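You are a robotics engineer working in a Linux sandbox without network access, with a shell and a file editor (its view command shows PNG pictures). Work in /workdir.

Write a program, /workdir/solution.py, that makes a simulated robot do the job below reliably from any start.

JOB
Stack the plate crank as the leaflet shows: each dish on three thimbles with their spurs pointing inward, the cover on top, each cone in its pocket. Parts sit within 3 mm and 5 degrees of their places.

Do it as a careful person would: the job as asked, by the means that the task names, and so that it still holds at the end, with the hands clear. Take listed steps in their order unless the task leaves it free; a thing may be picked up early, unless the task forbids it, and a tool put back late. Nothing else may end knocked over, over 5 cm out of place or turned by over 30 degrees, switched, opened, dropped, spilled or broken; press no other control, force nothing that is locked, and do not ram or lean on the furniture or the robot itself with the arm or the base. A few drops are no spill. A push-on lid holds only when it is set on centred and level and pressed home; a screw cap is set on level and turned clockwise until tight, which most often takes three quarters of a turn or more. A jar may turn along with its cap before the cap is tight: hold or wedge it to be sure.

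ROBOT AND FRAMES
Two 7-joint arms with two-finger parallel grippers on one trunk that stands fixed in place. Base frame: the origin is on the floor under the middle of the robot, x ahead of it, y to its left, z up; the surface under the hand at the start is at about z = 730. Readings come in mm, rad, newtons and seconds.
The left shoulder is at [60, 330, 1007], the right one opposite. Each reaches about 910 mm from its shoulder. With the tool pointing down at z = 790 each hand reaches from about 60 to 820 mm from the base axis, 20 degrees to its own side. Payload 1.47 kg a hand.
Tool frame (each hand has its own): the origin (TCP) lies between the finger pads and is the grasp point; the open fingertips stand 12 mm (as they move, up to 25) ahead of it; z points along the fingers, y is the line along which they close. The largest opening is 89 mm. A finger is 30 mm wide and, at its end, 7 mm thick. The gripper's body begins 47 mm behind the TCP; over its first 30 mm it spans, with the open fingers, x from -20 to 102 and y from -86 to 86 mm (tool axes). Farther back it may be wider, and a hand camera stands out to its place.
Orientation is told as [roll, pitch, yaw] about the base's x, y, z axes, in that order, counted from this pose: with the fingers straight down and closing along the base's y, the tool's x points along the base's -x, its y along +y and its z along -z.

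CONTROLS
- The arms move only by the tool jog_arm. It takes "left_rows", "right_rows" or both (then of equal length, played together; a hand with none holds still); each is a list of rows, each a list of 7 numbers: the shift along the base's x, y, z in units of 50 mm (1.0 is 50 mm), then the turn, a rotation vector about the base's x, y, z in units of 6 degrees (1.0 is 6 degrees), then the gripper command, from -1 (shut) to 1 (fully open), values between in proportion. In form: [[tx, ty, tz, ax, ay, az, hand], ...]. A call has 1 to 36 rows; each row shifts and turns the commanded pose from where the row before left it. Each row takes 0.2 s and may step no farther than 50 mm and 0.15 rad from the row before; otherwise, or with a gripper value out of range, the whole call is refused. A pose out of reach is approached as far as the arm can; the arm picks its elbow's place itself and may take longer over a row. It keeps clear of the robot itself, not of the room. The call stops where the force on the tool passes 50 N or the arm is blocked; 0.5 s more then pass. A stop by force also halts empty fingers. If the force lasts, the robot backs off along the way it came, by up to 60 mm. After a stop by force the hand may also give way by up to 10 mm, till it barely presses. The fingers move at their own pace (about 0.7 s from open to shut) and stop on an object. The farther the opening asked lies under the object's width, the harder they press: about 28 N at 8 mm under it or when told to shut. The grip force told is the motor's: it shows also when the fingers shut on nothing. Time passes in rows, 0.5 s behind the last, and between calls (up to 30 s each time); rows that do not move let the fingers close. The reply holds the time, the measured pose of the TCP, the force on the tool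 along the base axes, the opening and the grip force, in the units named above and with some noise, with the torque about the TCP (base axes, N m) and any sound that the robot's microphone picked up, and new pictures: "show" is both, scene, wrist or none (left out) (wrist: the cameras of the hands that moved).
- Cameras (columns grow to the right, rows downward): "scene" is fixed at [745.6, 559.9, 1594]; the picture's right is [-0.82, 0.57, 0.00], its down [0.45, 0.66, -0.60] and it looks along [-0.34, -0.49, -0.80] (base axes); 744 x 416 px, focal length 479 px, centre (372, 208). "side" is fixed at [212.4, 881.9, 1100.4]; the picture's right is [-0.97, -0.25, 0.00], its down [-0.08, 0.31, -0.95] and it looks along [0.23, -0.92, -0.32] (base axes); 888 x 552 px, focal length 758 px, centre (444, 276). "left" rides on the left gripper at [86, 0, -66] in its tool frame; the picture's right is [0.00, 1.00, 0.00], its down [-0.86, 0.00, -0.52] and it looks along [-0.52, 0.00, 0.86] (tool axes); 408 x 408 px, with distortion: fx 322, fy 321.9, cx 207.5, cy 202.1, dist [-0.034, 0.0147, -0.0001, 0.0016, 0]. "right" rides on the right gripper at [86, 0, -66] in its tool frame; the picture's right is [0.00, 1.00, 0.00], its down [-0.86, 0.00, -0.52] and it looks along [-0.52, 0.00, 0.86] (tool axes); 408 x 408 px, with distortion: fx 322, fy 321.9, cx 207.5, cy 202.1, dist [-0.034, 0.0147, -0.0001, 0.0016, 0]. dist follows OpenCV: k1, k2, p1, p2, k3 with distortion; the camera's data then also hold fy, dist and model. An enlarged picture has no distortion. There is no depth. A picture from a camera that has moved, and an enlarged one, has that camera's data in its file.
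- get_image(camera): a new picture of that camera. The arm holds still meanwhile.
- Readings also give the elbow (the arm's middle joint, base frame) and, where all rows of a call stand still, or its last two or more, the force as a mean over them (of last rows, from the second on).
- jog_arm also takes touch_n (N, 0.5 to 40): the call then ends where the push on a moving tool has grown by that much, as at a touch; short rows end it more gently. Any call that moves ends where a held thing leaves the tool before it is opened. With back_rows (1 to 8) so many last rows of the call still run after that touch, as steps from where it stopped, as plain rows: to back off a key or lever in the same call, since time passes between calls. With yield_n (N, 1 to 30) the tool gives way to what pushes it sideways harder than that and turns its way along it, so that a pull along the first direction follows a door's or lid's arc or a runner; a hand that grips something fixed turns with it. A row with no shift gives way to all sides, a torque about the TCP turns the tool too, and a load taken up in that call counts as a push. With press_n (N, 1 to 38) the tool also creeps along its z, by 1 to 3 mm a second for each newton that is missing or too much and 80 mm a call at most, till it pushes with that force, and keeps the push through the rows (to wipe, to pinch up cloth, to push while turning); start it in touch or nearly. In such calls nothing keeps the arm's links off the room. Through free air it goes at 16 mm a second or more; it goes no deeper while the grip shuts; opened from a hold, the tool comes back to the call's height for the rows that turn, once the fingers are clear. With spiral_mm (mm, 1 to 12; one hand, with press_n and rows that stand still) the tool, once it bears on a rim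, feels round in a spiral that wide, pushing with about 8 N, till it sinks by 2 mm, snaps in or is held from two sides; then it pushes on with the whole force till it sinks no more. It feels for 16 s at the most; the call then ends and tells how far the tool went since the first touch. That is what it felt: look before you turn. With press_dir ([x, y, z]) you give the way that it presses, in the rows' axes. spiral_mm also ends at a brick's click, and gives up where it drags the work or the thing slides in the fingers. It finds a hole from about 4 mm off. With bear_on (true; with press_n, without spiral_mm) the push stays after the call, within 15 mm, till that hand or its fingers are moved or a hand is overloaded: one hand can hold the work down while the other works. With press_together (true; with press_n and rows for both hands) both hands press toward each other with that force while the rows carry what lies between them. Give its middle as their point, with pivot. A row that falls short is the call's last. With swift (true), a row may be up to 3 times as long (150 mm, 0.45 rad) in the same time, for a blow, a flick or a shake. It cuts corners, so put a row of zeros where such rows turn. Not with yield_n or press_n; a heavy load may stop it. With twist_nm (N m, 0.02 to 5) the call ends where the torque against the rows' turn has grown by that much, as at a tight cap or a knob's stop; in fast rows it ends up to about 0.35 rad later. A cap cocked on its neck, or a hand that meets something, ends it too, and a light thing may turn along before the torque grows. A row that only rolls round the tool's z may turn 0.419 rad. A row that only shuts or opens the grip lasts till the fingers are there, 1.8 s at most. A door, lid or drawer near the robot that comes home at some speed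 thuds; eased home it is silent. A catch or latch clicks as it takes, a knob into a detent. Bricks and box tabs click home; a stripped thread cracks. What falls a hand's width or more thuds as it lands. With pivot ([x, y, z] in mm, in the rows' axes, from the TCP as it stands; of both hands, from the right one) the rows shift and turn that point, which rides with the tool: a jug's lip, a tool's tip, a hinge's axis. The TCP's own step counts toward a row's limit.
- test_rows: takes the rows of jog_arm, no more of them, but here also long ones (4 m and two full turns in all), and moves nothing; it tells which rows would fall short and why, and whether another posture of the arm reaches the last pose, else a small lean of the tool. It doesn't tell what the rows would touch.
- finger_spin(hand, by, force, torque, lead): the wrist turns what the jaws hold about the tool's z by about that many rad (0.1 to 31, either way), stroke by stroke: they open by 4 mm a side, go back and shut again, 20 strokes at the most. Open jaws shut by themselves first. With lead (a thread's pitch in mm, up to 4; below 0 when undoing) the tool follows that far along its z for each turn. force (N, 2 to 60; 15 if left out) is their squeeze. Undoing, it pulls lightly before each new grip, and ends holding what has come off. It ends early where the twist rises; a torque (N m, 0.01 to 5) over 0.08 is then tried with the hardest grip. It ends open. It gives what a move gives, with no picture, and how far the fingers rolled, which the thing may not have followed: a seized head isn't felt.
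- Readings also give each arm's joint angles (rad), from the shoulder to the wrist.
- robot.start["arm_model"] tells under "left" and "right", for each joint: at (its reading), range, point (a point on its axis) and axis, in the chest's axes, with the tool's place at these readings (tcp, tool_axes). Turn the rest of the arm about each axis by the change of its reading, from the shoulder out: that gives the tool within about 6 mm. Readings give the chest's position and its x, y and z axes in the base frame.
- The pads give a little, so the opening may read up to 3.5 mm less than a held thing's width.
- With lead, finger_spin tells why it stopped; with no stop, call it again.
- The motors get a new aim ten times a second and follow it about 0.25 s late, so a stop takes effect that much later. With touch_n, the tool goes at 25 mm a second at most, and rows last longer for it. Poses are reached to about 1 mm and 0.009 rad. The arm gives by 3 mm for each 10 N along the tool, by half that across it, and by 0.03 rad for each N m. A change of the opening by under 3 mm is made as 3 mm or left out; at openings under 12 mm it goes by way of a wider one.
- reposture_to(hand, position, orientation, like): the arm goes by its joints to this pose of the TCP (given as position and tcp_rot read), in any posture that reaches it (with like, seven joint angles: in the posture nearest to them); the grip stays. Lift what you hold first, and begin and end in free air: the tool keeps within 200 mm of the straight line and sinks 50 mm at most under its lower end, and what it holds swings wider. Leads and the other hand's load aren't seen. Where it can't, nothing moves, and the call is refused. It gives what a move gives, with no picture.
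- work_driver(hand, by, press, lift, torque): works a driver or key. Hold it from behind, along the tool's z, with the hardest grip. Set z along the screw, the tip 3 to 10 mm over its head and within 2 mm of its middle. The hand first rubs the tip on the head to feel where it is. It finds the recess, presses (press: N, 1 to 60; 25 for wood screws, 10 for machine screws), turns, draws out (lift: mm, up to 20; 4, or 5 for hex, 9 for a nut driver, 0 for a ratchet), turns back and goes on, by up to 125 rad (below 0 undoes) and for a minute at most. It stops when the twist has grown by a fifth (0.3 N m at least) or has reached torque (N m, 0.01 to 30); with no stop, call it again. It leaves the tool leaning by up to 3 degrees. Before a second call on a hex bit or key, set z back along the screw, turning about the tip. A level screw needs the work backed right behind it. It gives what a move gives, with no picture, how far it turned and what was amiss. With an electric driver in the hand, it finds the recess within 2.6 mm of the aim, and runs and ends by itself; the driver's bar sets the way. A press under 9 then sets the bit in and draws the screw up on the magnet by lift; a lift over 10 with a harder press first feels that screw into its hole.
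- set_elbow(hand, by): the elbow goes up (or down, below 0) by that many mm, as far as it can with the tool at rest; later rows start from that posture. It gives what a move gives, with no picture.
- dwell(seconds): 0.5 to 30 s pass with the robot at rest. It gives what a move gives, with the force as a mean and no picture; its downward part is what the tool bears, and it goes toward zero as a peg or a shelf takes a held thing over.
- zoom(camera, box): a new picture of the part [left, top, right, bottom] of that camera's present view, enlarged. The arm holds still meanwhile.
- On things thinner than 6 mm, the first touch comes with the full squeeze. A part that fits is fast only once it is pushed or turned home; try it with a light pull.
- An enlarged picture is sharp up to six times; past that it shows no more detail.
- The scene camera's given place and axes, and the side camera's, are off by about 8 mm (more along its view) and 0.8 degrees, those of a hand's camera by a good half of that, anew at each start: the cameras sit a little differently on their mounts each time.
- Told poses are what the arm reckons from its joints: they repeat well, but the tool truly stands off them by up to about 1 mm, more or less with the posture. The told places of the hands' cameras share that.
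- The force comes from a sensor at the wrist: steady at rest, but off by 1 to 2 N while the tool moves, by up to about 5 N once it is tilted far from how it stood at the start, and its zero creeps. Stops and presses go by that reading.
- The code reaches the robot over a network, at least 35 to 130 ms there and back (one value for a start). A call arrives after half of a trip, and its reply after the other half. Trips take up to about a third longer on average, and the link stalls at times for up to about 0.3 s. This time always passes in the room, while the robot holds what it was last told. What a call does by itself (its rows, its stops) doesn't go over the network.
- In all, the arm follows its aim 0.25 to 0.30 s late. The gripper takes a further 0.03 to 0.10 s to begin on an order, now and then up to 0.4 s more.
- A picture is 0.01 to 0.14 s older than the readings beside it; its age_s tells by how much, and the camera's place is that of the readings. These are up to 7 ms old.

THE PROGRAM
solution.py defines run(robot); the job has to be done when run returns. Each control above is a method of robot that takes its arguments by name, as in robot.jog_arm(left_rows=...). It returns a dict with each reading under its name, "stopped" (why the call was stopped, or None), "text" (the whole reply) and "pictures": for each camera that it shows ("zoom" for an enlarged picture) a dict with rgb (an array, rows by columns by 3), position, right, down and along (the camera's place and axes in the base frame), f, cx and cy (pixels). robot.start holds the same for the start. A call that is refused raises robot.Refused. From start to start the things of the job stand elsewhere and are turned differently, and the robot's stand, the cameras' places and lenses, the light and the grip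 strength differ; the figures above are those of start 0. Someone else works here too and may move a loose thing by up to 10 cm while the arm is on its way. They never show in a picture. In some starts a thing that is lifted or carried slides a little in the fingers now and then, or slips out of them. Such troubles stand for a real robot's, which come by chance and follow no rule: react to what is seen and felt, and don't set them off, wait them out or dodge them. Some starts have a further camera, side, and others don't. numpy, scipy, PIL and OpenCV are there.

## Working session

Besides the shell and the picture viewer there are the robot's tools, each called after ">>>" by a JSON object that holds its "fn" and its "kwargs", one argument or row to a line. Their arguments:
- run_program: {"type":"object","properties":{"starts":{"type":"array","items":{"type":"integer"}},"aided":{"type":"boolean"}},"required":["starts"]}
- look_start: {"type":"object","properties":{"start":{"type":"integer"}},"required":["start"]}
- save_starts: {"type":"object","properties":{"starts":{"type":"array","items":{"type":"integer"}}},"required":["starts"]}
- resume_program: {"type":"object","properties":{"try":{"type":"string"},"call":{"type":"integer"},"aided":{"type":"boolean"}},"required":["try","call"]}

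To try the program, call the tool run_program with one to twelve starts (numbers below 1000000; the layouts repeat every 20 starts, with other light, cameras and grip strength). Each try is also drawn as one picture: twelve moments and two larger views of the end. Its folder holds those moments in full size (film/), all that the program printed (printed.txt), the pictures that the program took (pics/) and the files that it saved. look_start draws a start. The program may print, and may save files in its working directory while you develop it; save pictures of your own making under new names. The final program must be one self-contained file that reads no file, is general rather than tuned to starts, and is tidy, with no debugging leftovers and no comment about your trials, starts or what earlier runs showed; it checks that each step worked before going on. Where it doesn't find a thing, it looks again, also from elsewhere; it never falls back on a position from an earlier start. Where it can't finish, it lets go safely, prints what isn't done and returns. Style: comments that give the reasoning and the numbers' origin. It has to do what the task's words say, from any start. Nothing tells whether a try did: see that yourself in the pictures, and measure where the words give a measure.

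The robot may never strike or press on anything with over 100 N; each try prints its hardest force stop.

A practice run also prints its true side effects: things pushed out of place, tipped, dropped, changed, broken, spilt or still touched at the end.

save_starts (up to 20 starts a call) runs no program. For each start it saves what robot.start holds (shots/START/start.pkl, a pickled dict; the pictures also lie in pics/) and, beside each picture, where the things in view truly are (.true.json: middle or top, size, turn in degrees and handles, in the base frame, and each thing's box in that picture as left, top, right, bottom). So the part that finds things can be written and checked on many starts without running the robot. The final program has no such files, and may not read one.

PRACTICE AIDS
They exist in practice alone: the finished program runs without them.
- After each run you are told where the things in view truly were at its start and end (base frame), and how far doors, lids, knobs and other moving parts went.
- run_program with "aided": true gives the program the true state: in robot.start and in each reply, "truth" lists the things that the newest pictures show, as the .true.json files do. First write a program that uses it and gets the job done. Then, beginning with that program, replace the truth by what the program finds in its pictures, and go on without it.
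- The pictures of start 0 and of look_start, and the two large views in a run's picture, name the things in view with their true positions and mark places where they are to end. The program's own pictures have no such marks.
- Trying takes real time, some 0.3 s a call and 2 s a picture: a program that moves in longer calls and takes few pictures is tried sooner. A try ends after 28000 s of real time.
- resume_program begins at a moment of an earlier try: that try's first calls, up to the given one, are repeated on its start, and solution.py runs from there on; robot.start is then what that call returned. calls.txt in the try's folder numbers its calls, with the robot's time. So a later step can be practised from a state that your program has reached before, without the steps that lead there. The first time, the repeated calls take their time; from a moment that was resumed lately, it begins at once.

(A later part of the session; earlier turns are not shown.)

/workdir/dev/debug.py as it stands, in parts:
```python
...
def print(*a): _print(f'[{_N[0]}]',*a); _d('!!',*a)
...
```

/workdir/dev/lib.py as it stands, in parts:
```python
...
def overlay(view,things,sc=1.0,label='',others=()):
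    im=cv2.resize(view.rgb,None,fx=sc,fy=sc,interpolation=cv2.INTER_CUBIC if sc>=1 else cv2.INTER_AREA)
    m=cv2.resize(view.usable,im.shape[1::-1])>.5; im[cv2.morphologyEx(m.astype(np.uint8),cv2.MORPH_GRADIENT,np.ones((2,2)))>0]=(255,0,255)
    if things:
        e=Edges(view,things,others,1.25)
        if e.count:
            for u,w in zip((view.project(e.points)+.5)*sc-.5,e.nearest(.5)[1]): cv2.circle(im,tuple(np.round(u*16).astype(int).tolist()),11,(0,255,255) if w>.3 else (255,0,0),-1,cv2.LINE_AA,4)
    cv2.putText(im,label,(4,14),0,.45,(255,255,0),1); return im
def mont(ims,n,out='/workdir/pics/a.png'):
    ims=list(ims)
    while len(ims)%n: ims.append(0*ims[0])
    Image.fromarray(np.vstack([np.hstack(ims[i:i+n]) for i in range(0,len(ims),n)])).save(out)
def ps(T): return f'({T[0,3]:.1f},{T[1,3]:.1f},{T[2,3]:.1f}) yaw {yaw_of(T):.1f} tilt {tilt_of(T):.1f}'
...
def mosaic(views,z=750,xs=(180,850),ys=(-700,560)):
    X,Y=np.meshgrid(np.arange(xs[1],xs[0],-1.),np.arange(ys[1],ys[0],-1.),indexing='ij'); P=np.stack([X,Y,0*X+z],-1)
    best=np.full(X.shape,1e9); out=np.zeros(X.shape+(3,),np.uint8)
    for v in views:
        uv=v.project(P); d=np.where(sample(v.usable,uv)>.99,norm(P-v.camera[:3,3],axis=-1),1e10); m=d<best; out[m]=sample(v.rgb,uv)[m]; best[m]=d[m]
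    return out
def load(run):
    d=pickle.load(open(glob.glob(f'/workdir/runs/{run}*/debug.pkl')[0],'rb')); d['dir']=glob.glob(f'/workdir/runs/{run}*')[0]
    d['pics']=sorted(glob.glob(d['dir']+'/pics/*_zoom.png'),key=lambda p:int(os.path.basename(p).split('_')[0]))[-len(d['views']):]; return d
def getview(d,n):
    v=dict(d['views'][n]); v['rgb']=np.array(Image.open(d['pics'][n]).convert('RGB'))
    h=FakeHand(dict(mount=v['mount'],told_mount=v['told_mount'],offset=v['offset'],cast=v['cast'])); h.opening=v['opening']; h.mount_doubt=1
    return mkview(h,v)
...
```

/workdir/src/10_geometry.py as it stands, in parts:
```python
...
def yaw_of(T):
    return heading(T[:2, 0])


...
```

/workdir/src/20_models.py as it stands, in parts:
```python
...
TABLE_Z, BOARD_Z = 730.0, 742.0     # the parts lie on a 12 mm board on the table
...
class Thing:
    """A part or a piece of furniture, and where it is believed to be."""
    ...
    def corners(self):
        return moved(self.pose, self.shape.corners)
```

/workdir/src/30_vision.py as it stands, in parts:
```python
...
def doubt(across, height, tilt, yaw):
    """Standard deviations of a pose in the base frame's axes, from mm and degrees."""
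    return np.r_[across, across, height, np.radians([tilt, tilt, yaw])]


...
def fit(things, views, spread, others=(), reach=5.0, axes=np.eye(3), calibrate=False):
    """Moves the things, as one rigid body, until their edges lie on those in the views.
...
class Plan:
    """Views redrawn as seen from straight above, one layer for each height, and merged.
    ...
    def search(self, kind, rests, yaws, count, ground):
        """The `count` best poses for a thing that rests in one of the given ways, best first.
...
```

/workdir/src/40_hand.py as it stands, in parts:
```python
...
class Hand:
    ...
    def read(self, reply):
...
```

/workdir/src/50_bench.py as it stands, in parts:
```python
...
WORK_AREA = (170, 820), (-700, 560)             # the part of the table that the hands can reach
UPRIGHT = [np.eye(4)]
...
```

>>> {"fn": "run_program", "kwargs": {
  "starts": [1,2,3],
  "aided": true
}}

```text
start 1: the program ran to its end; ended at 944 s after 655 calls; force stops 0; side effects: none; picture: runs/018_start1/film.png
truly, at the start (base frame, mm): crank base middle [375.0, 40.0, 754.0], turned 93.0 degrees; kiln thimble middle [245.0, -158.0, 761.0], turned 16.0 degrees; kiln thimble middle [383.0, -91.0, 761.0], turned -19.0 degrees; kiln thimble middle [266.0, -88.0, 761.0], turned 95.0 degrees; glazed dish middle [267.0, 408.0, 750.0], turned 108.0 degrees; kiln thimble middle [297.0, -219.0, 761.0], turned 39.0 degrees; kiln thimble middle [355.0, -224.0, 761.0], turned 143.0 degrees; kiln thimble middle [458.0, -222.0, 761.0], turned 43.0 degrees; glazed dish middle [415.0, 205.0, 750.0], turned -90.0 degrees; kiln thimble middle [277.0, -293.0, 761.0], turned 117.0 degrees; kiln thimble middle [366.0, -317.0, 761.0], turned 118.0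 degrees; kiln thimble middle [475.0, -372.0, 761.0], turned 77.0 degrees; glazed dish middle [290.0, 205.0, 750.0], turned -90.0 degrees; kiln thimble middle [567.0, -304.0, 761.0], turned 158.0 degrees; kiln thimble middle [280.0, -383.0, 761.0], turned 134.0 degrees; kiln thimble middle [557.0, -389.0, 761.0], turned 78.0 degrees
truly, at the end (base frame, mm): crank base middle [375.0, 40.0, 754.0], turned 93.0 degrees; kiln thimble middle [388.0, -2.0, 777.0], turned 33.0 degrees; kiln thimble middle [383.0, 83.0, 777.0], turned 152.0 degrees; kiln thimble middle [312.0, 38.0, 777.0], turned -88.0 degrees; glazed dish middle [361.0, 39.0, 775.0], turned 124.0 degrees; kiln thimble middle [312.0, 38.0, 807.0], turned -87.0 degrees; kiln thimble middle [384.0, 83.0, 807.0], turned 153.0 degrees; kiln thimble middle [388.0, -2.0, 807.0], turned 33.0 degrees; glazed dish middle [361.0, 39.0, 805.0], turned -148.0 degrees; kiln thimble middle [384.0, 83.0, 837.0], turned 153.0 degrees; kiln thimble middle [313.0, 38.0, 837.0], turned -87.0 degrees; kiln thimble middle [384.0, 83.0, 867.0], turned 153.0 degrees; glazed dish middle [362.0, 39.0, 835.0], turned -104.0 degrees; kiln thimble middle [597.0, -312.0, 739.0], turned -92.0 degrees; kiln thimble middle [388.0, -2.0, 837.0], turned 33.0 degrees; kiln thimble middle [313.0, 39.0, 867.0], turned -88.0 degrees
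[250] Trying again: the thimble isn't where it was seen.
[262] Trying again: the thimble isn't where it was seen.
[282] Trying again: the fingers met something 6 mm above the thimble.
[295] Trying again: the thimble isn't where it was seen.
[401] Trying again: the thimble isn't where it was seen.
[422] Trying again: the thimble isn't where it was seen.
[462] Trying again: the thimble isn't where it was seen.
[500] Trying again: the thimble isn't where it was seen.
[538] Trying again: the thimble isn't where it was seen.
[576] Trying again: the thimble isn't where it was seen.
[614] Trying again: the thimble isn't where it was seen.
[652] Trying again: the thimble isn't where it was seen.
[653] Stopping: the thimble didn't get into its place. Not done: thimble, white dish, cover, orange cone, yellow cone, purple cone

start 2: the program ran to its end; ended at 678 s after 404 calls; force stops 0; side effects: none; picture: runs/018_start2/film.png
truly, at the start (base frame, mm): crank base middle [417.0, -185.0, 754.0], turned -90.0 degrees; kiln thimble middle [319.0, -329.0, 761.0], turned 140.0 degrees; kiln thimble middle [430.0, -365.0, 761.0], turned 27.0 degrees; kiln thimble middle [498.0, -370.0, 761.0], turned 96.0 degrees; glazed dish middle [285.0, 110.0, 750.0], turned 180.0 degrees; kiln thimble middle [327.0, -419.0, 761.0], turned 106.0 degrees; kiln thimble middle [405.0, -424.0, 761.0], turned 143.0 degrees; kiln thimble middle [478.0, -423.0, 761.0], turned 130.0 degrees; glazed dish middle [465.0, 5.0, 750.0], turned -90.0 degrees; kiln thimble middle [625.0, -480.0, 761.0], turned -79.0 degrees; kiln thimble middle [323.0, -556.0, 761.0], turned 140.0 degrees; kiln thimble middle [463.0, -492.0, 761.0], turned -158.0 degrees; glazed dish middle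 [340.0, 5.0, 750.0], turned -90.0 degrees; kiln thimble middle [588.0, -575.0, 761.0], turned -109.0 degrees; kiln thimble middle [330.0, -471.0, 761.0], turned 49.0 degrees; kiln thimble middle [452.0, -576.0, 761.0], turned 177.0 degrees
truly, at the end (base frame, mm): crank base middle [417.0, -185.0, 754.0], turned -90.0 degrees; kiln thimble middle [406.0, -227.0, 777.0], turned -29.0 degrees; kiln thimble middle [480.0, -185.0, 777.0], turned 90.0 degrees; kiln thimble middle [407.0, -143.0, 777.0], turned -150.0 degrees; glazed dish middle [431.0, -185.0, 775.0], turned 59.0 degrees; kiln thimble middle [407.0, -143.0, 807.0], turned -150.0 degrees; kiln thimble middle [407.0, -227.0, 807.0], turned -30.0 degrees; kiln thimble middle [480.0, -186.0, 807.0], turned 90.0 degrees; glazed dish middle [431.0, -185.0, 805.0], turned -119.0 degrees; kiln thimble middle [407.0, -142.0, 837.0], turned -150.0 degrees; kiln thimble middle [406.0, -227.0, 867.0], turned -30.0 degrees; kiln thimble middle [407.0, -227.0, 837.0], turned -30.0 degrees; glazed dish middle [431.0, -185.0, 835.0], turned -75.0 degrees; kiln thimble middle [407.0, -143.0, 867.0], turned -150.0 degrees; kiln thimble middle [481.0, -185.0, 837.0], turned 89.0 degrees; kiln thimble middle [481.0, -186.0, 867.0], turned 89.0 degrees
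[402] Stopping: the hands have no way to take the purple cone. Not done: purple cone

start 3: the program ran to its end; ended at 643 s after 417 calls; force stops 0; side effects: none; picture: runs/018_start3/film.png
truly, at the start (base frame, mm): crank base middle [454.0, -104.0, 754.0], turned -7.0 degrees; kiln thimble middle [355.0, -343.0, 761.0], turned 145.0 degrees; kiln thimble middle [374.0, -284.0, 761.0], turned 82.0 degrees; kiln thimble middle [597.0, -171.0, 761.0], turned -117.0 degrees; glazed dish middle [382.0, 233.0, 750.0], turned 90.0 degrees; kiln thimble middle [406.0, -359.0, 761.0], turned -7.0 degrees; kiln thimble middle [476.0, -363.0, 761.0], turned 12.0 degrees; kiln thimble middle [535.0, -302.0, 761.0], turned 143.0 degrees; glazed dish middle [524.0, 59.0, 750.0], turned -91.0 degrees; kiln thimble middle [374.0, -436.0, 761.0], turned 116.0 degrees; kiln thimble middle [506.0, -439.0, 761.0], turned 172.0 degrees; kiln thimble middle [627.0, -540.0, 761.0], turned 152.0 degrees; glazed dish middle [399.0, 62.0, 750.0], turned -91.0 degrees; kiln thimble middle [556.0, -435.0, 761.0], turned 161.0 degrees; kiln thimble middle [662.0, -460.0, 761.0], turned -104.0 degrees; kiln thimble middle [340.0, -515.0, 761.0], turned 163.0 degrees
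truly, at the end (base frame, mm): crank base middle [454.0, -104.0, 754.0], turned -7.0 degrees; kiln thimble middle [496.0, -120.0, 807.0], turned 52.0 degrees; kiln thimble middle [462.0, -41.0, 777.0], turned 173.0 degrees; kiln thimble middle [495.0, -120.0, 777.0], turned 53.0 degrees; glazed dish middle [456.0, -90.0, 775.0], turned 23.0 degrees; kiln thimble middle [463.0, -42.0, 807.0], turned 173.0 degrees; kiln thimble middle [410.0, -109.0, 807.0], turned -68.0 degrees; kiln thimble middle [411.0, -109.0, 777.0], turned -67.0 degrees; glazed dish middle [455.0, -91.0, 805.0], turned -145.0 degrees; kiln thimble middle [463.0, -42.0, 837.0], turned 173.0 degrees; kiln thimble middle [496.0, -119.0, 837.0], turned 52.0 degrees; kiln thimble middle [411.0, -108.0, 867.0], turned -67.0 degrees; glazed dish middle [456.0, -90.0, 835.0], turned -143.0 degrees; kiln thimble middle [411.0, -109.0, 837.0], turned -67.0 degrees; kiln thimble middle [495.0, -119.0, 867.0], turned 53.0 degrees; kiln thimble middle [463.0, -42.0, 867.0], turned 173.0 degrees
[198] The green dish stopped 2.1 mm above its seat; aiming again.
[415] The crank is stacked.
```

```bash
cd /workdir && cat runs/018_start1/debug.txt | awk -F'[][ ]' '$2>=238 && $2<=300 || $2>=392 && $2<=465' | grep -v 'measure_stack\|n18$.*held\|fingers 32' | cut -c1-330 | grep -v 'held.*n18'; echo; cat runs/018_start2/debug.txt | awk -F'[][ ]' '$2>=350' | cut -c1-250
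```

```text
[238 360s]   check v48 thimble q0.67 (303.2,37.4,817.7) y2.3 t0.2 d(0.2,0.5,-0.1|-0.2,0.1,-0.2) n1
[239 360s] plan thimble (569.4,-297.1,742.3) y-112.0 t0.0 right cost 0.4 w22 az30 lean0 at[ 0.  0. 37.] tw -86/108 0.0s
[243 367s]   sight v49 thimble q0.35 (569.1,-293.1,730.3) y-119.6 t0.0 d(-0.3,4.0,0.3|-0.0,0.0,-7.6) n18
[250 375s] stock 1s pink dish [290. 205. 741.], white dish [415. 364. 742.], cover [518. 284. 742.], yellow cone [ 418. -360.  743.], thimble [ 286. -377.  742.], purple cone [ 557. -172.  742.], orange cone [ 506. -303.  742.], thimble [ 565. -392.  742.], thimble [ 569. -297.  742.], thimble [ 483. -375.  742.]
[250 375s] !! Trying again: the thimble isn't where it was seen.
[252 377s] plan thimble (569.4,-296.7,742.0) y-111.4 t0.1 right cost 0.4 w22 az30 lean0 at[ 0.  0. 37.] tw -85/108 0.1s
[255 382s]   sight v53 thimble q0.34 (568.7,-287.2,730.6) y167.3 t0.1 d(-0.7,9.5,0.6|0.0,-0.1,-81.2) n18
[262 390s] stock 1s pink dish [290. 205. 741.], white dish [415. 364. 742.], cover [518. 284. 742.], yellow cone [ 418. -360.  743.], thimble [ 286. -377.  742.], purple cone [ 557. -171.  742.], orange cone [ 506. -303.  742.], thimble [ 565. -392.  742.], thimble [ 570. -297.  742.], thimble [ 484. -374.  742.]
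[262 390s] !! Trying again: the thimble isn't where it was seen.
[264 392s] plan thimble (569.8,-296.6,742.2) y-111.5 t0.0 right cost 0.4 w22 az30 lean0 at[ 0.  0. 37.] tw -85/108 0.1s
[267 397s]   sight v57 thimble q0.44 (569.0,-290.0,730.5) y-114.9 t0.1 d(-0.8,6.6,0.5|-0.1,0.0,-3.3) n18
[268 397s] plan thimble (569.0,-290.0,730.5) y-114.9 t0.1 right cost 0.0 w22 az60 lean0 at[ 0.  0. 37.] tw -59/138 0.4s
[271 400s]   sight v58 thimble q0.73 (569.7,-295.7,741.8) y-112.4 t0.1 d(0.8,-5.7,-0.2|0.0,0.1,2.5) n18
[272 400s] plan thimble (569.7,-295.7,741.8) y-112.4 t0.1 right cost 0.4 w22 az30 lean0 at[ 0.  0. 37.] tw -86/108 0.1s
[276 404s]   sight v59 thimble q0.43 (569.4,-289.4,730.4) y-113.7 t0.1 d(-0.3,6.3,0.4|-0.1,0.0,-1.4) n18
[277 404s] plan thimble (569.4,-289.4,730.4) y-113.7 t0.1 right cost 0.0 w22 az60 lean0 at[ 0.  0. 37.] tw -58/138 0.4s
[280 408s]   sight v60 thimble q0.43 (564.5,-288.6,730.5) y-107.2 t0.1 d(-4.9,0.8,0.5|0.0,-0.1,6.5) n18
[282 412s]   feel True d(0.3,0.1,6.3|-0.3,0.0,-0.1) [-0.7 -0.6  2.1] 36.8
[282 412s] !! Trying again: the fingers met something 6 mm above the thimble.
[284 414s] plan thimble (564.5,-288.6,730.5) y-107.2 t0.1 right cost 0.8 w22 az-15 lean0 at[ 0.  0. 37.] tw -127/63 0.4s
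[288 419s]   sight v61 thimble q0.18 (564.3,-293.4,741.8) y-87.7 t0.0 d(-0.2,-4.8,-0.2|0.0,-0.0,19.5) n18
[295 428s] stock 1s pink dish [290. 205. 741.], white dish [415. 364. 742.], cover [518. 284. 742.], thimble [ 286. -377.  742.], purple cone [ 557. -172.  742.], orange cone [ 506. -303.  742.], yellow cone [ 418. -360.  742.], thimble [ 565. -391.  743.], thimble [ 484. -374.  743.]
[295 428s] !! Trying again: the thimble isn't where it was seen.
[297 430s] plan thimble (286.2,-377.2,742.4) y-136.1 t0.1 right cost 0.4 w22 az30 lean0 at[ 0.  0. 37.] tw -94/108 0.1s
[300 436s]   sight v65 thimble q0.69 (285.6,-377.3,741.9) y-136.0 t0.1 d(-0.6,-0.1,-0.1|0.0,0.1,0.2) n18
[394 580s]   sight v87 thimble q0.18 (282.7,-421.8,741.9) y-164.1 t0.0 d(1.3,-1.4,-0.1|-0.0,0.0,-153.9) n18
[401 588s] stock 1s white dish [415. 364. 742.], cover [518. 284. 743.], orange cone [ 506. -303.  742.], purple cone [ 556. -172.  743.], yellow cone [ 418. -360.  742.], thimble [ 185. -252.  730.]
[401 588s] !! Trying again: the thimble isn't where it was seen.
[403 590s] short row 2, 3, 4, 5, 6, 7 (row 2: the arm would meet the robot's body; short by 35.0 mm and 0.192 rad; another posture of the arm reaches the last pose)
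[404 590s] short row 4, 5, 6 (row 4: joint 2, 4 at its end (1 is at the shoulder); short by 61.0 mm and 0.0 rad; another posture of the arm reaches the last pose)
[407 593s] short row 6, 7, 8, 9, 10, 11, 12 (row 6: the arm would meet the other arm; short by 23.0 mm and 0.07 rad; another posture of the arm reaches the last pose)
[408 593s] short row 6, 7, 8, 9, 10, 11, 12 (row 6: the arm would meet the other arm; short by 26.0 mm and 0.07 rad; another posture of the arm reaches the last pose)
[409 593s] short row 2, 3, 4, 5, 6, 7 (row 2: the arm would meet the robot's body; short by 33.0 mm and 0.035 rad; another posture of the arm reaches the last pose)
[410 593s] short row 4, 5, 6 (row 4: joint 2, 4 at its end (1 is at the shoulder); short by 60.0 mm and 0.0 rad; another posture of the arm reaches the last pose)
[411 593s] short row 6, 7, 8, 9, 10, 11, 12, 13, 14, 15, 16, 17, 18, 19 (row 6: the arm would meet the other arm; short by 16.0 mm and 0.052 rad; another posture of the arm reaches the la
[412 593s] plan thimble (185.1,-252.4,730.1) y-83.1 t0.0 left cost 0.1 w22 az75 lean0 at[ 0.  0. 37.] tw 70/-117 0.2s
[415 599s]   sight v91 thimble q0.16 (188.4,-247.6,729.9) y-82.0 t0.0 d(3.3,4.8,-0.1|-0.0,0.0,1.1) n18
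[422 606s] stock 1s white dish [415. 364. 742.], cover [518. 284. 743.], orange cone [ 506. -303.  742.], purple cone [ 556. -172.  743.], yellow cone [ 418. -360.  742.]
[422 606s] !! Trying again: the thimble isn't where it was seen.
[449 638s] stock 12s white dish [415. 364. 742.], cover [518. 284. 743.], yellow cone [ 417. -360.  743.], orange cone [ 506. -303.  742.], purple cone [ 556. -173.  743.], thimble [ 282. -421.  742.]
[452 654s] plan thimble (282.4,-420.6,742.0) y-9.9 t0.0 right cost 0.0 w22 az-60 lean0 at[ 0.  0. 37.] tw -48/18 0.1s
[455 657s]   sight v105 thimble q0.18 (280.3,-421.7,742.0) y-15.8 t0.0 d(-2.1,-1.1,-0.0|0.0,-0.0,-5.9) n18
[462 665s] stock 1s white dish [415. 364. 742.], cover [518. 284. 743.], orange cone [ 506. -303.  742.], purple cone [ 556. -173.  743.], yellow cone [ 418. -360.  743.]
[462 665s] !! Trying again: the thimble isn't where it was seen.

[353 546s]   measure_held v68 cover q0.66 (431.2,-185.9,922.8) y-59.7 t0.8 d(0.1,0.0,-0.2|0.1,-0.7,-0.1) n1
[353 546s]   measure_held v68 cover q0.66 (431.2,-185.9,922.8) y-59.7 t0.8 d(0.1,0.0,-0.2|0.1,-0.8,-0.1) n18
[353 546s]   measure_stack v68 base q0.51 L2123 (431.4,-184.6,741.7) y179.7 t0.1 d(0.5,0.8,-0.3|0.0,0.0,-0.2)
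[355 551s]   feel True d(-0.2,-0.4,3.9|0.1,-0.0,0.0) [-0.3 -0.5  0.2] 25.5
[356 552s]   fingers 34 34.4 [-0.2 -0.7 -0.1]
[358 553s]   measure_stack v69 base q0.57 L1896 (431.1,-185.1,741.4) y179.5 t0.1 d(0.2,0.4,-0.6|0.0,0.1,-0.4)
[358 553s]   check v69 cover q0.60 (431.2,-184.9,878.1) y-60.4 t0.2 d(-0.1,0.2,0.7|0.1,0.0,0.1) n1
[359 553s] plan orange cone (525.2,-592.9,742.2) y59.5 t0.0 right cost 1.7 w21 az-17 lean-8 at[17. -3. 34.] tw 70/127 0.8s
[362 559s]   sight v70 orange cone q0.83 (524.2,-594.1,741.9) y59.8 t0.1 d(-1.1,-1.2,-0.1|-0.1,-0.0,0.3) n18
[364 563s]   feel False d(-0.0,0.2,0.1|-0.1,-0.0,0.2) [-0.3 -0.7 -0.5] 31.6
[365 564s]   fingers 0 21.3 [-0.3 -0.6 -0.5]
[370 573s]   measure_held v71 orange cone q0.69 (346.1,-141.7,803.2) y179.9 t1.1 d(-0.5,0.1,-0.2|-0.0,-1.0,0.0) n1
[370 573s]   measure_held v71 orange cone q0.68 (345.9,-141.7,803.7) y179.8 t3.0 d(-0.4,0.1,-0.7|0.0,-2.9,0.1) n18
[370 573s]   measure_stack v71 base q0.64 L1476 (431.8,-185.4,742.0) y179.9 t0.0 d(0.9,0.1,0.0|-0.0,-0.0,-0.0)
[372 577s]   feel True d(0.4,-0.2,2.8|0.1,-0.0,-0.0) [-0.1 -0.8  1.1] 21.3
[373 578s]   fingers 31 31.9 [ 0.  -0.8 -0.1]
[375 579s]   measure_stack v72 base q0.71 L1053 (432.3,-185.4,741.7) y179.9 t0.0 d(1.4,0.1,-0.3|0.0,-0.0,-0.0)
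[375 579s]   check v72 orange cone q0.76 (347.1,-141.3,757.8) y179.2 t0.3 d(-0.2,-0.1,0.2|-0.1,-0.3,-0.7) n1
[376 579s] plan yellow cone (511.2,-499.0,742.3) y-91.6 t0.1 right cost 1.7 w21 az-17 lean-22 at[ 9. -0. 36.] tw -87/135 0.9s
[381 592s]   sight v73 yellow cone q0.84 (510.9,-497.6,741.9) y-92.8 t0.1 d(-0.3,1.4,-0.1|0.1,0.0,-1.2) n18
[383 597s]   feel False d(-0.3,0.7,-0.0|-0.1,-0.2,0.1) [-0.1 -0.6 -0.4] 31.9
[384 598s]   fingers 0 20.7 [-0.3 -0.4 -0.6]
[390 611s]   measure_held v74 yellow cone q0.71 (346.1,-184.5,803.7) y179.8 t0.9 d(-0.1,0.2,-0.4|0.2,0.6,-0.1) n1
[390 611s]   measure_held v74 yellow cone q0.71 (345.7,-184.3,803.8) y180.0 t1.5 d(0.4,0.2,-0.7|0.1,1.3,-0.2) n18
[390 611s]   measure_stack v74 base q0.59 L2171 (431.9,-185.2,742.3) y179.8 t0.0 d(1.0,0.2,0.3|-0.0,-0.0,-0.1)
[392 615s]   feel True d(0.1,0.3,2.7|-0.1,-0.0,0.1) [-0.5 -0.8  0.9] 20.7
[393 616s]   fingers 31 31.6 [-0.1 -0.6 -0.1]
[395 617s]   measure_stack v75 base q0.61 L1516 (432.2,-185.4,741.8) y179.8 t0.0 d(1.4,0.0,-0.2|-0.0,0.0,-0.1)
[395 617s]   check v75 yellow cone q0.76 (346.6,-184.8,758.3) y178.4 t0.1 d(-0.6,0.4,0.5|-0.0,0.1,-1.4) n1
[395 617s] plan purple cone (631.7,-71.0,730.3) y-92.4 t0.1 NONE 0.8s
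[396 617s] plan purple cone (631.7,-71.0,730.3) y-92.4 t0.1 right cost 1.1 w16 az90 lean15 at[ 0.  2. 36.] tw -27/-87 11.9s
[399 638s] plan purple cone (575.0,-70.4,742.0) y-150.0 t0.0 left cost 1.7 w21 az-17 lean-22 at[ 9. -0. 36.] tw -129/-134 1.1s
[402 644s]   sight v76 purple cone q0.82 (632.0,-71.3,730.0) y-96.2 t0.1 d(0.4,-0.3,-0.0|0.1,0.1,-3.8) n18
[402 644s] plan purple cone (632.0,-71.3,730.0) y-96.2 t0.1 NONE 1.0s
[402 644s] plan purple cone (632.0,-71.3,730.0) y-96.2 t0.1 NONE 13.0s
[402 644s] plan purple cone (632.0,-71.3,730.0) y-96.2 t0.1 NONE 13.6s
[402 644s] plan purple cone (632.0,-71.3,730.0) y-96.2 t0.1 NONE 12.3s
[402 644s] plan purple cone (632.0,-71.3,730.0) y-96.2 t0.1 NONE 15.0s
[402 644s] plan purple cone (632.0,-71.3,730.0) y-96.2 t0.1 NONE 6.1s
[402 644s] !! Stopping: the hands have no way to take the purple cone. Not done: purple cone
```

```bash
cd /workdir && cat runs/018_start3/debug.txt | awk -F'[][ ]' '$2>=345 || $2>=192 && $2<=204' | cut -c1-250; grep -h 'check.*dish' runs/018*/debug.txt | cut -c1-150
```

```text
[196 311s]   measure_held v41 green dish q0.55 (457.6,-89.8,840.6) y-97.2 t0.6 d(1.8,0.4,1.6|-0.4,-0.1,-0.0) n1
[196 311s]   measure_held v41 green dish q0.70 (456.6,-89.2,836.9) y-97.2 t1.7 d(0.7,-0.1,5.3|-1.2,1.1,0.0) n18
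[196 311s]   measure_stack v41 base q0.66 L1547 (455.9,-89.5,742.2) y-97.1 t0.0 d(0.3,0.0,0.2|0.0,0.0,0.1)
[198 318s]   feel True d(1.1,0.3,1.9|0.2,0.0,-0.1) [-0.1  0.1 -0.4] 7.2
[198 318s] !! The green dish stopped 2.1 mm above its seat; aiming again.
[200 319s]   measure_held v42 green dish q0.71 (453.9,-89.9,839.8) y-97.3 t1.3 d(-0.8,-0.4,2.5|-0.4,0.9,0.0) n1
[200 319s]   measure_held v42 green dish q0.71 (453.7,-89.7,839.6) y-97.3 t1.1 d(-1.0,-0.5,2.8|-0.3,0.9,0.0) n18
[200 319s]   measure_stack v42 base q0.67 L1580 (455.9,-89.7,742.2) y-97.2 t0.0 d(0.3,-0.2,0.2|0.0,0.0,0.0)
[202 326s]   feel False d(-0.5,-0.7,-0.0|0.1,-0.1,0.1) [-0.4  0.4 -0.4] 7.2
[203 327s]   fingers 18 18.4 [-0.4  0.3 -0.3]
[345 543s]   sight v68 cover q0.55 (701.6,174.0,735.9) y102.4 t8.5 d(-3.6,-1.0,5.1|2.1,4.0,1.1) n1
[346 543s] plan cover (701.6,174.0,735.9) y102.4 t8.5 left cost 0.8 w24 az-135 lean15 at[ 5.  5. 39.] tw -18/55 0.1s
[349 546s]   sight v69 cover q0.73 (702.5,174.2,738.0) y101.7 t11.1 d(1.0,0.2,2.1|1.2,2.4,-0.6) n1
[351 551s]   feel False d(-0.2,0.3,0.4|-0.1,-0.0,-0.1) [0.8 0.  1. ] 40.4
[352 552s]   fingers 0 25.2 [1.  0.5 0.9]
[356 557s]   measure_held v70 cover q0.70 (456.0,-90.3,923.3) y142.7 t0.2 d(-0.2,0.1,0.1|0.1,-0.1,-0.1) n1
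[356 557s]   measure_held v70 cover q0.70 (456.0,-90.3,923.3) y142.7 t0.2 d(-0.2,0.1,0.1|0.1,-0.1,-0.1) n18
[356 557s]   measure_stack v70 base q0.54 L1783 (456.2,-89.2,741.6) y-97.3 t0.0 d(0.6,0.3,-0.4|-0.0,0.0,-0.1)
[358 562s]   feel True d(0.0,-0.9,2.9|0.2,-0.0,0.0) [0.3 0.4 0.6] 25.2
[359 563s]   fingers 34 34.0 [0.2 0.4 0.4]
[361 564s]   measure_stack v71 base q0.65 L1960 (455.8,-89.6,741.5) y-97.6 t0.1 d(0.2,-0.1,-0.5|-0.1,0.0,-0.4)
[361 564s]   check v71 cover q0.66 (455.8,-89.6,877.6) y142.7 t0.3 d(-0.2,-0.3,0.1|-0.2,-0.0,0.3) n1
[364 570s] plan orange cone (435.6,-421.5,742.4) y-165.1 t0.2 right cost 1.7 w21 az17 lean-8 at[17.  3. 34.] tw -132/-103 1.0s
[367 576s]   sight v72 orange cone q0.79 (436.1,-421.9,741.8) y-167.1 t0.1 d(0.5,-0.5,-0.2|0.0,-0.1,-1.9) n18
[369 580s]   feel False d(0.2,0.6,0.1|0.1,-0.1,0.1) [-0.6 -0.3 -0.5] 32.8
[370 581s]   fingers 0 20.8 [-0.4 -0.2 -0.4]
[374 586s]   measure_held v73 orange cone q0.79 (401.1,-167.1,803.0) y-97.3 t1.2 d(-1.1,-0.0,-0.0|0.1,-1.1,0.0) n1
[374 586s]   measure_held v73 orange cone q0.80 (401.3,-167.9,802.4) y-98.0 t8.2 d(-0.2,-0.1,0.5|-0.4,8.3,0.6) n18
[374 586s]   measure_stack v73 base q0.61 L1257 (455.6,-88.1,740.7) y-97.2 t0.0 d(-0.0,1.4,-1.3|0.0,0.0,-0.0)
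[376 590s]   feel True d(0.5,0.0,3.8|0.0,0.2,0.1) [-0.4 -0.4 -0.1] 20.8
[377 591s]   fingers 31 32.0 [-0.4 -0.1 -0.4]
[379 592s]   measure_stack v74 base q0.69 L734 (455.9,-89.0,741.6) y-97.2 t0.0 d(0.3,0.5,-0.4|0.0,0.0,-0.0)
[379 592s]   check v74 orange cone q0.74 (402.0,-167.4,757.8) y-95.7 t0.3 d(0.5,0.4,0.2|0.3,-0.1,1.5) n1
[380 592s] plan yellow cone (582.7,-486.0,742.7) y-112.6 t0.0 right cost 1.7 w21 az17 lean-8 at[17.  3. 34.] tw -77/-100 1.0s
[384 598s]   sight v75 yellow cone q0.87 (581.9,-485.8,741.9) y-114.4 t0.1 d(-0.8,0.2,-0.1|0.1,-0.0,-1.8) n18
[386 603s]   feel False d(-0.5,-0.0,0.3|-0.0,0.1,-0.3) [-0.3 -0.1 -0.6] 32.0
[387 604s]   fingers 0 20.8 [-0.5 -0.1 -0.4]
[392 610s]   measure_held v76 yellow cone q0.74 (444.5,-173.1,803.3) y-97.1 t0.5 d(-0.4,0.1,-0.3|0.0,-0.4,0.0) n1
[392 610s]   measure_held v76 yellow cone q0.74 (444.5,-173.3,803.6) y-97.2 t1.2 d(-0.2,0.1,-0.7|0.1,-1.1,0.1) n18
[392 610s]   measure_stack v76 base q0.57 L1783 (456.0,-89.3,742.0) y-97.3 t0.0 d(0.4,0.2,0.0|0.0,0.0,-0.1)
[394 614s]   feel True d(0.3,-0.1,3.0|-0.1,-0.1,0.1) [-0.4  0.1 -0.2] 20.8
[395 615s]   fingers 31 31.6 [-0.4  0.  -0.6]
[397 616s]   measure_stack v77 base q0.60 L1128 (455.8,-89.3,741.7) y-97.2 t0.0 d(0.2,0.2,-0.3|-0.0,0.0,0.0)
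[397 616s]   check v77 yellow cone q0.73 (445.5,-174.2,757.9) y-96.0 t0.4 d(0.3,-0.6,0.2|-0.4,-0.1,1.1) n1
[398 616s] plan purple cone (598.2,-282.1,742.9) y-135.9 t0.1 right cost 1.7 w21 az17 lean-8 at[17.  3. 34.] tw -122/-97 0.8s
[402 621s]   sight v78 purple cone q0.81 (598.0,-282.0,742.0) y-137.8 t0.1 d(-0.2,0.1,0.0|0.0,-0.1,-1.8) n18
[404 625s]   feel False d(-0.7,0.3,-0.3|-0.1,0.0,0.0) [-0.4  0.  -0.1] 31.6
[405 627s]   fingers 0 20.8 [-0.5 -0.1 -0.4]
[410 632s]   measure_held v79 purple cone q0.68 (488.9,-179.0,803.4) y-96.9 t0.7 d(-0.3,0.1,-0.5|0.1,-0.6,-0.1) n1
[410 632s]   measure_held v79 purple cone q0.70 (489.1,-180.3,804.8) y-96.8 t2.8 d(0.8,0.1,-2.0|0.1,-2.8,-0.2) n18
[410 632s]   measure_stack v79 base q0.63 L1448 (455.7,-89.2,742.0) y-97.0 t0.0 d(0.1,0.3,0.0|0.0,0.0,0.2)
[412 636s]   feel True d(0.2,-0.2,2.6|0.2,0.1,0.0) [-0.8  0.2  0.2] 20.8
[413 637s]   fingers 31 32.0 [-0.4 -0.1 -0.2]
[415 638s]   measure_stack v80 base q0.69 L1020 (456.0,-88.8,741.7) y-97.1 t0.0 d(0.4,0.7,-0.3|0.0,0.0,0.1)
[415 638s]   check v80 purple cone q0.71 (489.3,-178.7,757.8) y-96.1 t0.1 d(0.2,-0.1,0.2|-0.1,-0.1,1.0) n1
[415 638s] !! The crank is stacked.
[136 214s]   check v30 blue dish q0.87 (360.9,37.9,767.0) y-117.7 t0.0 d(-0.3,-0.3,-0.1|-0.0,-0.1,0.0) n1
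[205 311s]   check v42 green dish q0.85 (361.2,39.3,796.9) y122.3 t0.2 d(0.2,0.4,-0.4|0.1,-0.1,-0.0) n1
[331 484s]   check v70 pink dish q0.84 (361.8,39.0,826.7) y122.5 t0.4 d(0.5,-0.1,-0.3|-0.2,-0.2,-0.0) n1
[134 227s]   check v30 blue dish q0.83 (431.3,-185.5,767.2) y59.8 t0.2 d(0.5,-0.2,-0.2|0.2,0.1,-0.0) n1
[203 324s]   check v42 green dish q0.84 (431.5,-185.2,797.1) y-60.4 t0.1 d(0.2,0.3,-0.4|-0.1,-0.1,0.0) n1
[273 419s]   check v54 pink dish q0.84 (431.1,-184.8,827.1) y179.8 t0.1 d(-0.1,0.4,-0.5|-0.1,-0.0,0.0) n1
[342 530s]   check v66 white dish q0.85 (431.8,-185.1,857.2) y-60.3 t0.2 d(0.3,0.3,0.1|-0.3,-0.1,0.0) n1
[133 222s]   check v30 blue dish q0.80 (455.3,-89.1,767.1) y142.8 t0.1 d(-0.1,0.2,-0.1|0.1,-0.1,0.0) n1
[205 328s]   check v43 green dish q0.80 (455.2,-89.9,796.7) y-97.1 t0.3 d(-0.7,-0.4,-0.5|-0.1,-0.3,0.0) n1
[272 430s]   check v55 pink dish q0.79 (455.7,-89.8,826.7) y142.7 t0.3 d(0.0,-0.2,-0.5|0.3,-0.0,-0.0) n1
[341 538s]   check v67 white dish q0.87 (455.9,-89.2,856.5) y22.9 t0.0 d(-0.2,0.8,-0.4|0.0,-0.0,-0.0) n1
```

```bash
cd /workdir && python3 - <<'EOF'
exec(open('/workdir/dev/lib.py').read())
ims=[]
for run,ns in (('018_start1',(58,62,63,64)),('018_start2',(76,)),('018_start3',(41,))):
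    d=load(run)
    for n in ns:
        v=getview(d,n); ims.append(overlay(v,[],520/v.rgb.shape[0],f'{run} v{n}')[:520,:520])
    print([(k,p[:3,3].round(),round(yaw_of(p))) for k,c,p in d['things'] if k in('board','leaflet')])
mont(ims,3)
EOF
```

```text
[('board', array([399.,  23., 730.]), 0), ('leaflet', array([625.,  23., 730.]), 2)]
[('board', array([ 450., -195.,  730.]), 0), ('leaflet', array([ 668., -201.,  730.]), 0)]
[('board', array([ 505., -141.,  730.]), -1), ('leaflet', array([ 727., -219.,  730.]), -2)]
```

View /workdir/pics/a.png

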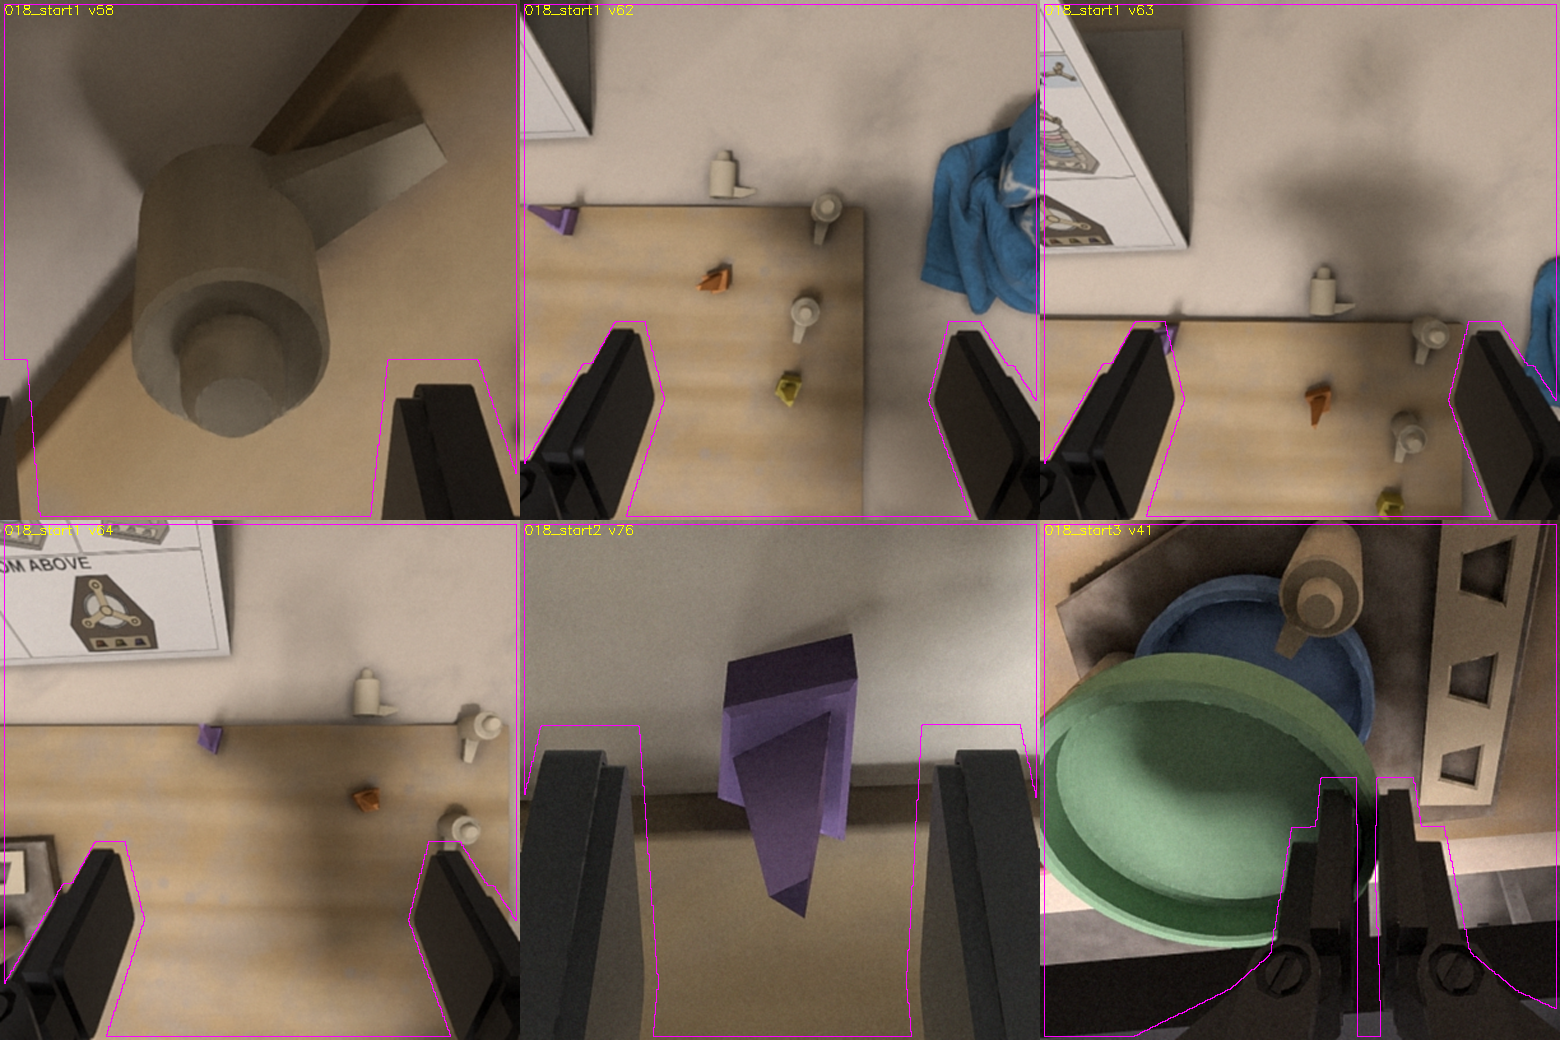

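```bash
cd /workdir && python3 - <<'EOF'
exec(open('/workdir/dev/lib.py').read())
def survey_views(run):
    d=load(run); V=[getview(d,n) for n in (0,1,2,3,4,5,11,12,13,14)]
    for v in V:
        last=d['views'][10] if v is V[0] or v in V[:6] else d['views'][19]
        v.hand.mount,v.hand.offset,v.hand.cast=last['mount'],last['offset'],last['cast']
    return d,V
ims=[]
for run in ('018_start1','018_start2','018_start3'):
    d,V=survey_views(run)
    P=Plan(V,*WORK_AREA,4.0); R=P.search('board',UPRIGHT,np.arange(-9,9.1,.75),6,TABLE_Z)
    for s,at in R:
        t=Thing('board',at); q=fit([t],V,doubt(8,.05,.02,3),reach=8); print(run,round(s,3),ps(at),'->',ps(t.pose),np.round(q,2))
    im=mosaic(V,742); b=Thing('board',d['things'][0][2]); c=b.corners[[1,3,7,5]]
    cv2.polylines(im,[np.int32(np.c_[560-c[:,1],850-c[:,0]])],True,(255,0,0),1); ims.append(im[100:])
mont(ims,1)
EOF
```

```text
018_start1 0.743 (402.0,12.0,730.0) yaw 0.0 tilt 0.0 -> (399.4,22.9,729.9) yaw 0.0 tilt 0.1 [6.70000e-01 8.57436e+03]
018_start1 0.593 (402.0,72.0,730.0) yaw -0.8 tilt 0.0 -> (399.3,73.2,730.0) yaw -0.0 tilt 0.0 [5.80000e-01 8.39788e+03]
018_start1 0.564 (362.0,12.0,730.0) yaw 0.0 tilt 0.0 -> (364.2,4.4,730.0) yaw -0.2 tilt 0.0 [1.90000e-01 8.10217e+03]
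018_start1 0.538 (402.0,-32.0,730.0) yaw 0.0 tilt 0.0 -> (399.4,-31.5,730.0) yaw 0.0 tilt 0.0 [5.60000e-01 8.27263e+03]
018_start1 0.5 (402.0,112.0,730.0) yaw -0.8 tilt 0.0 -> (399.3,107.5,730.0) yaw -0.0 tilt 0.0 [5.40000e-01 8.28543e+03]
018_start1 0.464 (402.0,168.0,730.0) yaw -0.8 tilt 0.0 -> (399.3,163.1,730.0) yaw -0.0 tilt 0.0 [5.9000e-01 7.1502e+03]
018_start2 0.646 (450.0,-188.0,730.0) yaw 0.0 tilt 0.0 -> (451.3,-198.0,730.0) yaw -0.3 tilt 0.0 [6.00000e-01 5.08402e+03]
018_start2 0.582 (454.0,-128.0,730.0) yaw -0.8 tilt 0.0 -> (451.6,-124.7,730.0) yaw -0.3 tilt 0.0 [5.60000e-01 5.21992e+03]
018_start2 0.491 (414.0,-188.0,730.0) yaw 0.0 tilt 0.0 -> (414.9,-197.9,730.0) yaw -0.0 tilt 0.0 [2.40000e-01 8.26186e+03]
018_start2 0.476 (414.0,-124.0,730.0) yaw 0.0 tilt 0.0 -> (415.0,-124.7,730.0) yaw -0.0 tilt 0.0 [2.40000e-01 8.54167e+03]
018_start2 0.457 (450.0,-240.0,730.0) yaw -0.8 tilt 0.0 -> (451.0,-249.5,730.0) yaw -0.3 tilt 0.0 [4.40000e-01 4.63682e+03]
018_start2 0.446 (450.0,-316.0,730.0) yaw -0.8 tilt 0.0 -> (450.7,-322.8,730.0) yaw -0.3 tilt 0.0 [4.400e-01 4.119e+03]
018_start3 0.724 (506.0,-144.0,730.0) yaw -1.5 tilt 0.0 -> (504.9,-146.5,730.1) yaw -1.3 tilt 0.0 [5.90000e-01 5.66016e+03]
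018_start3 0.636 (506.0,-80.0,730.0) yaw -1.5 tilt 0.0 -> (506.5,-78.3,730.0) yaw -1.3 tilt 0.0 [5.20000e-01 5.57684e+03]
018_start3 0.524 (462.0,-136.0,730.0) yaw 0.0 tilt 0.0 -> (463.1,-147.4,730.0) yaw 0.1 tilt 0.0 [4.00000e-01 5.30536e+03]
018_start3 0.523 (510.0,-16.0,730.0) yaw -1.5 tilt 0.0 -> (507.9,-16.0,730.1) yaw -1.3 tilt 0.0 [3.80000e-01 5.81255e+03]
018_start3 0.519 (502.0,-272.0,730.0) yaw -1.5 tilt 0.0 -> (502.2,-265.6,730.1) yaw -1.3 tilt 0.0 [4.40000e-01 5.12743e+03]
018_start3 0.477 (510.0,36.0,730.0) yaw -1.5 tilt 0.0 -> (509.0,32.7,730.1) yaw -1.3 tilt 0.0 [3.70000e-01 5.68451e+03]
```

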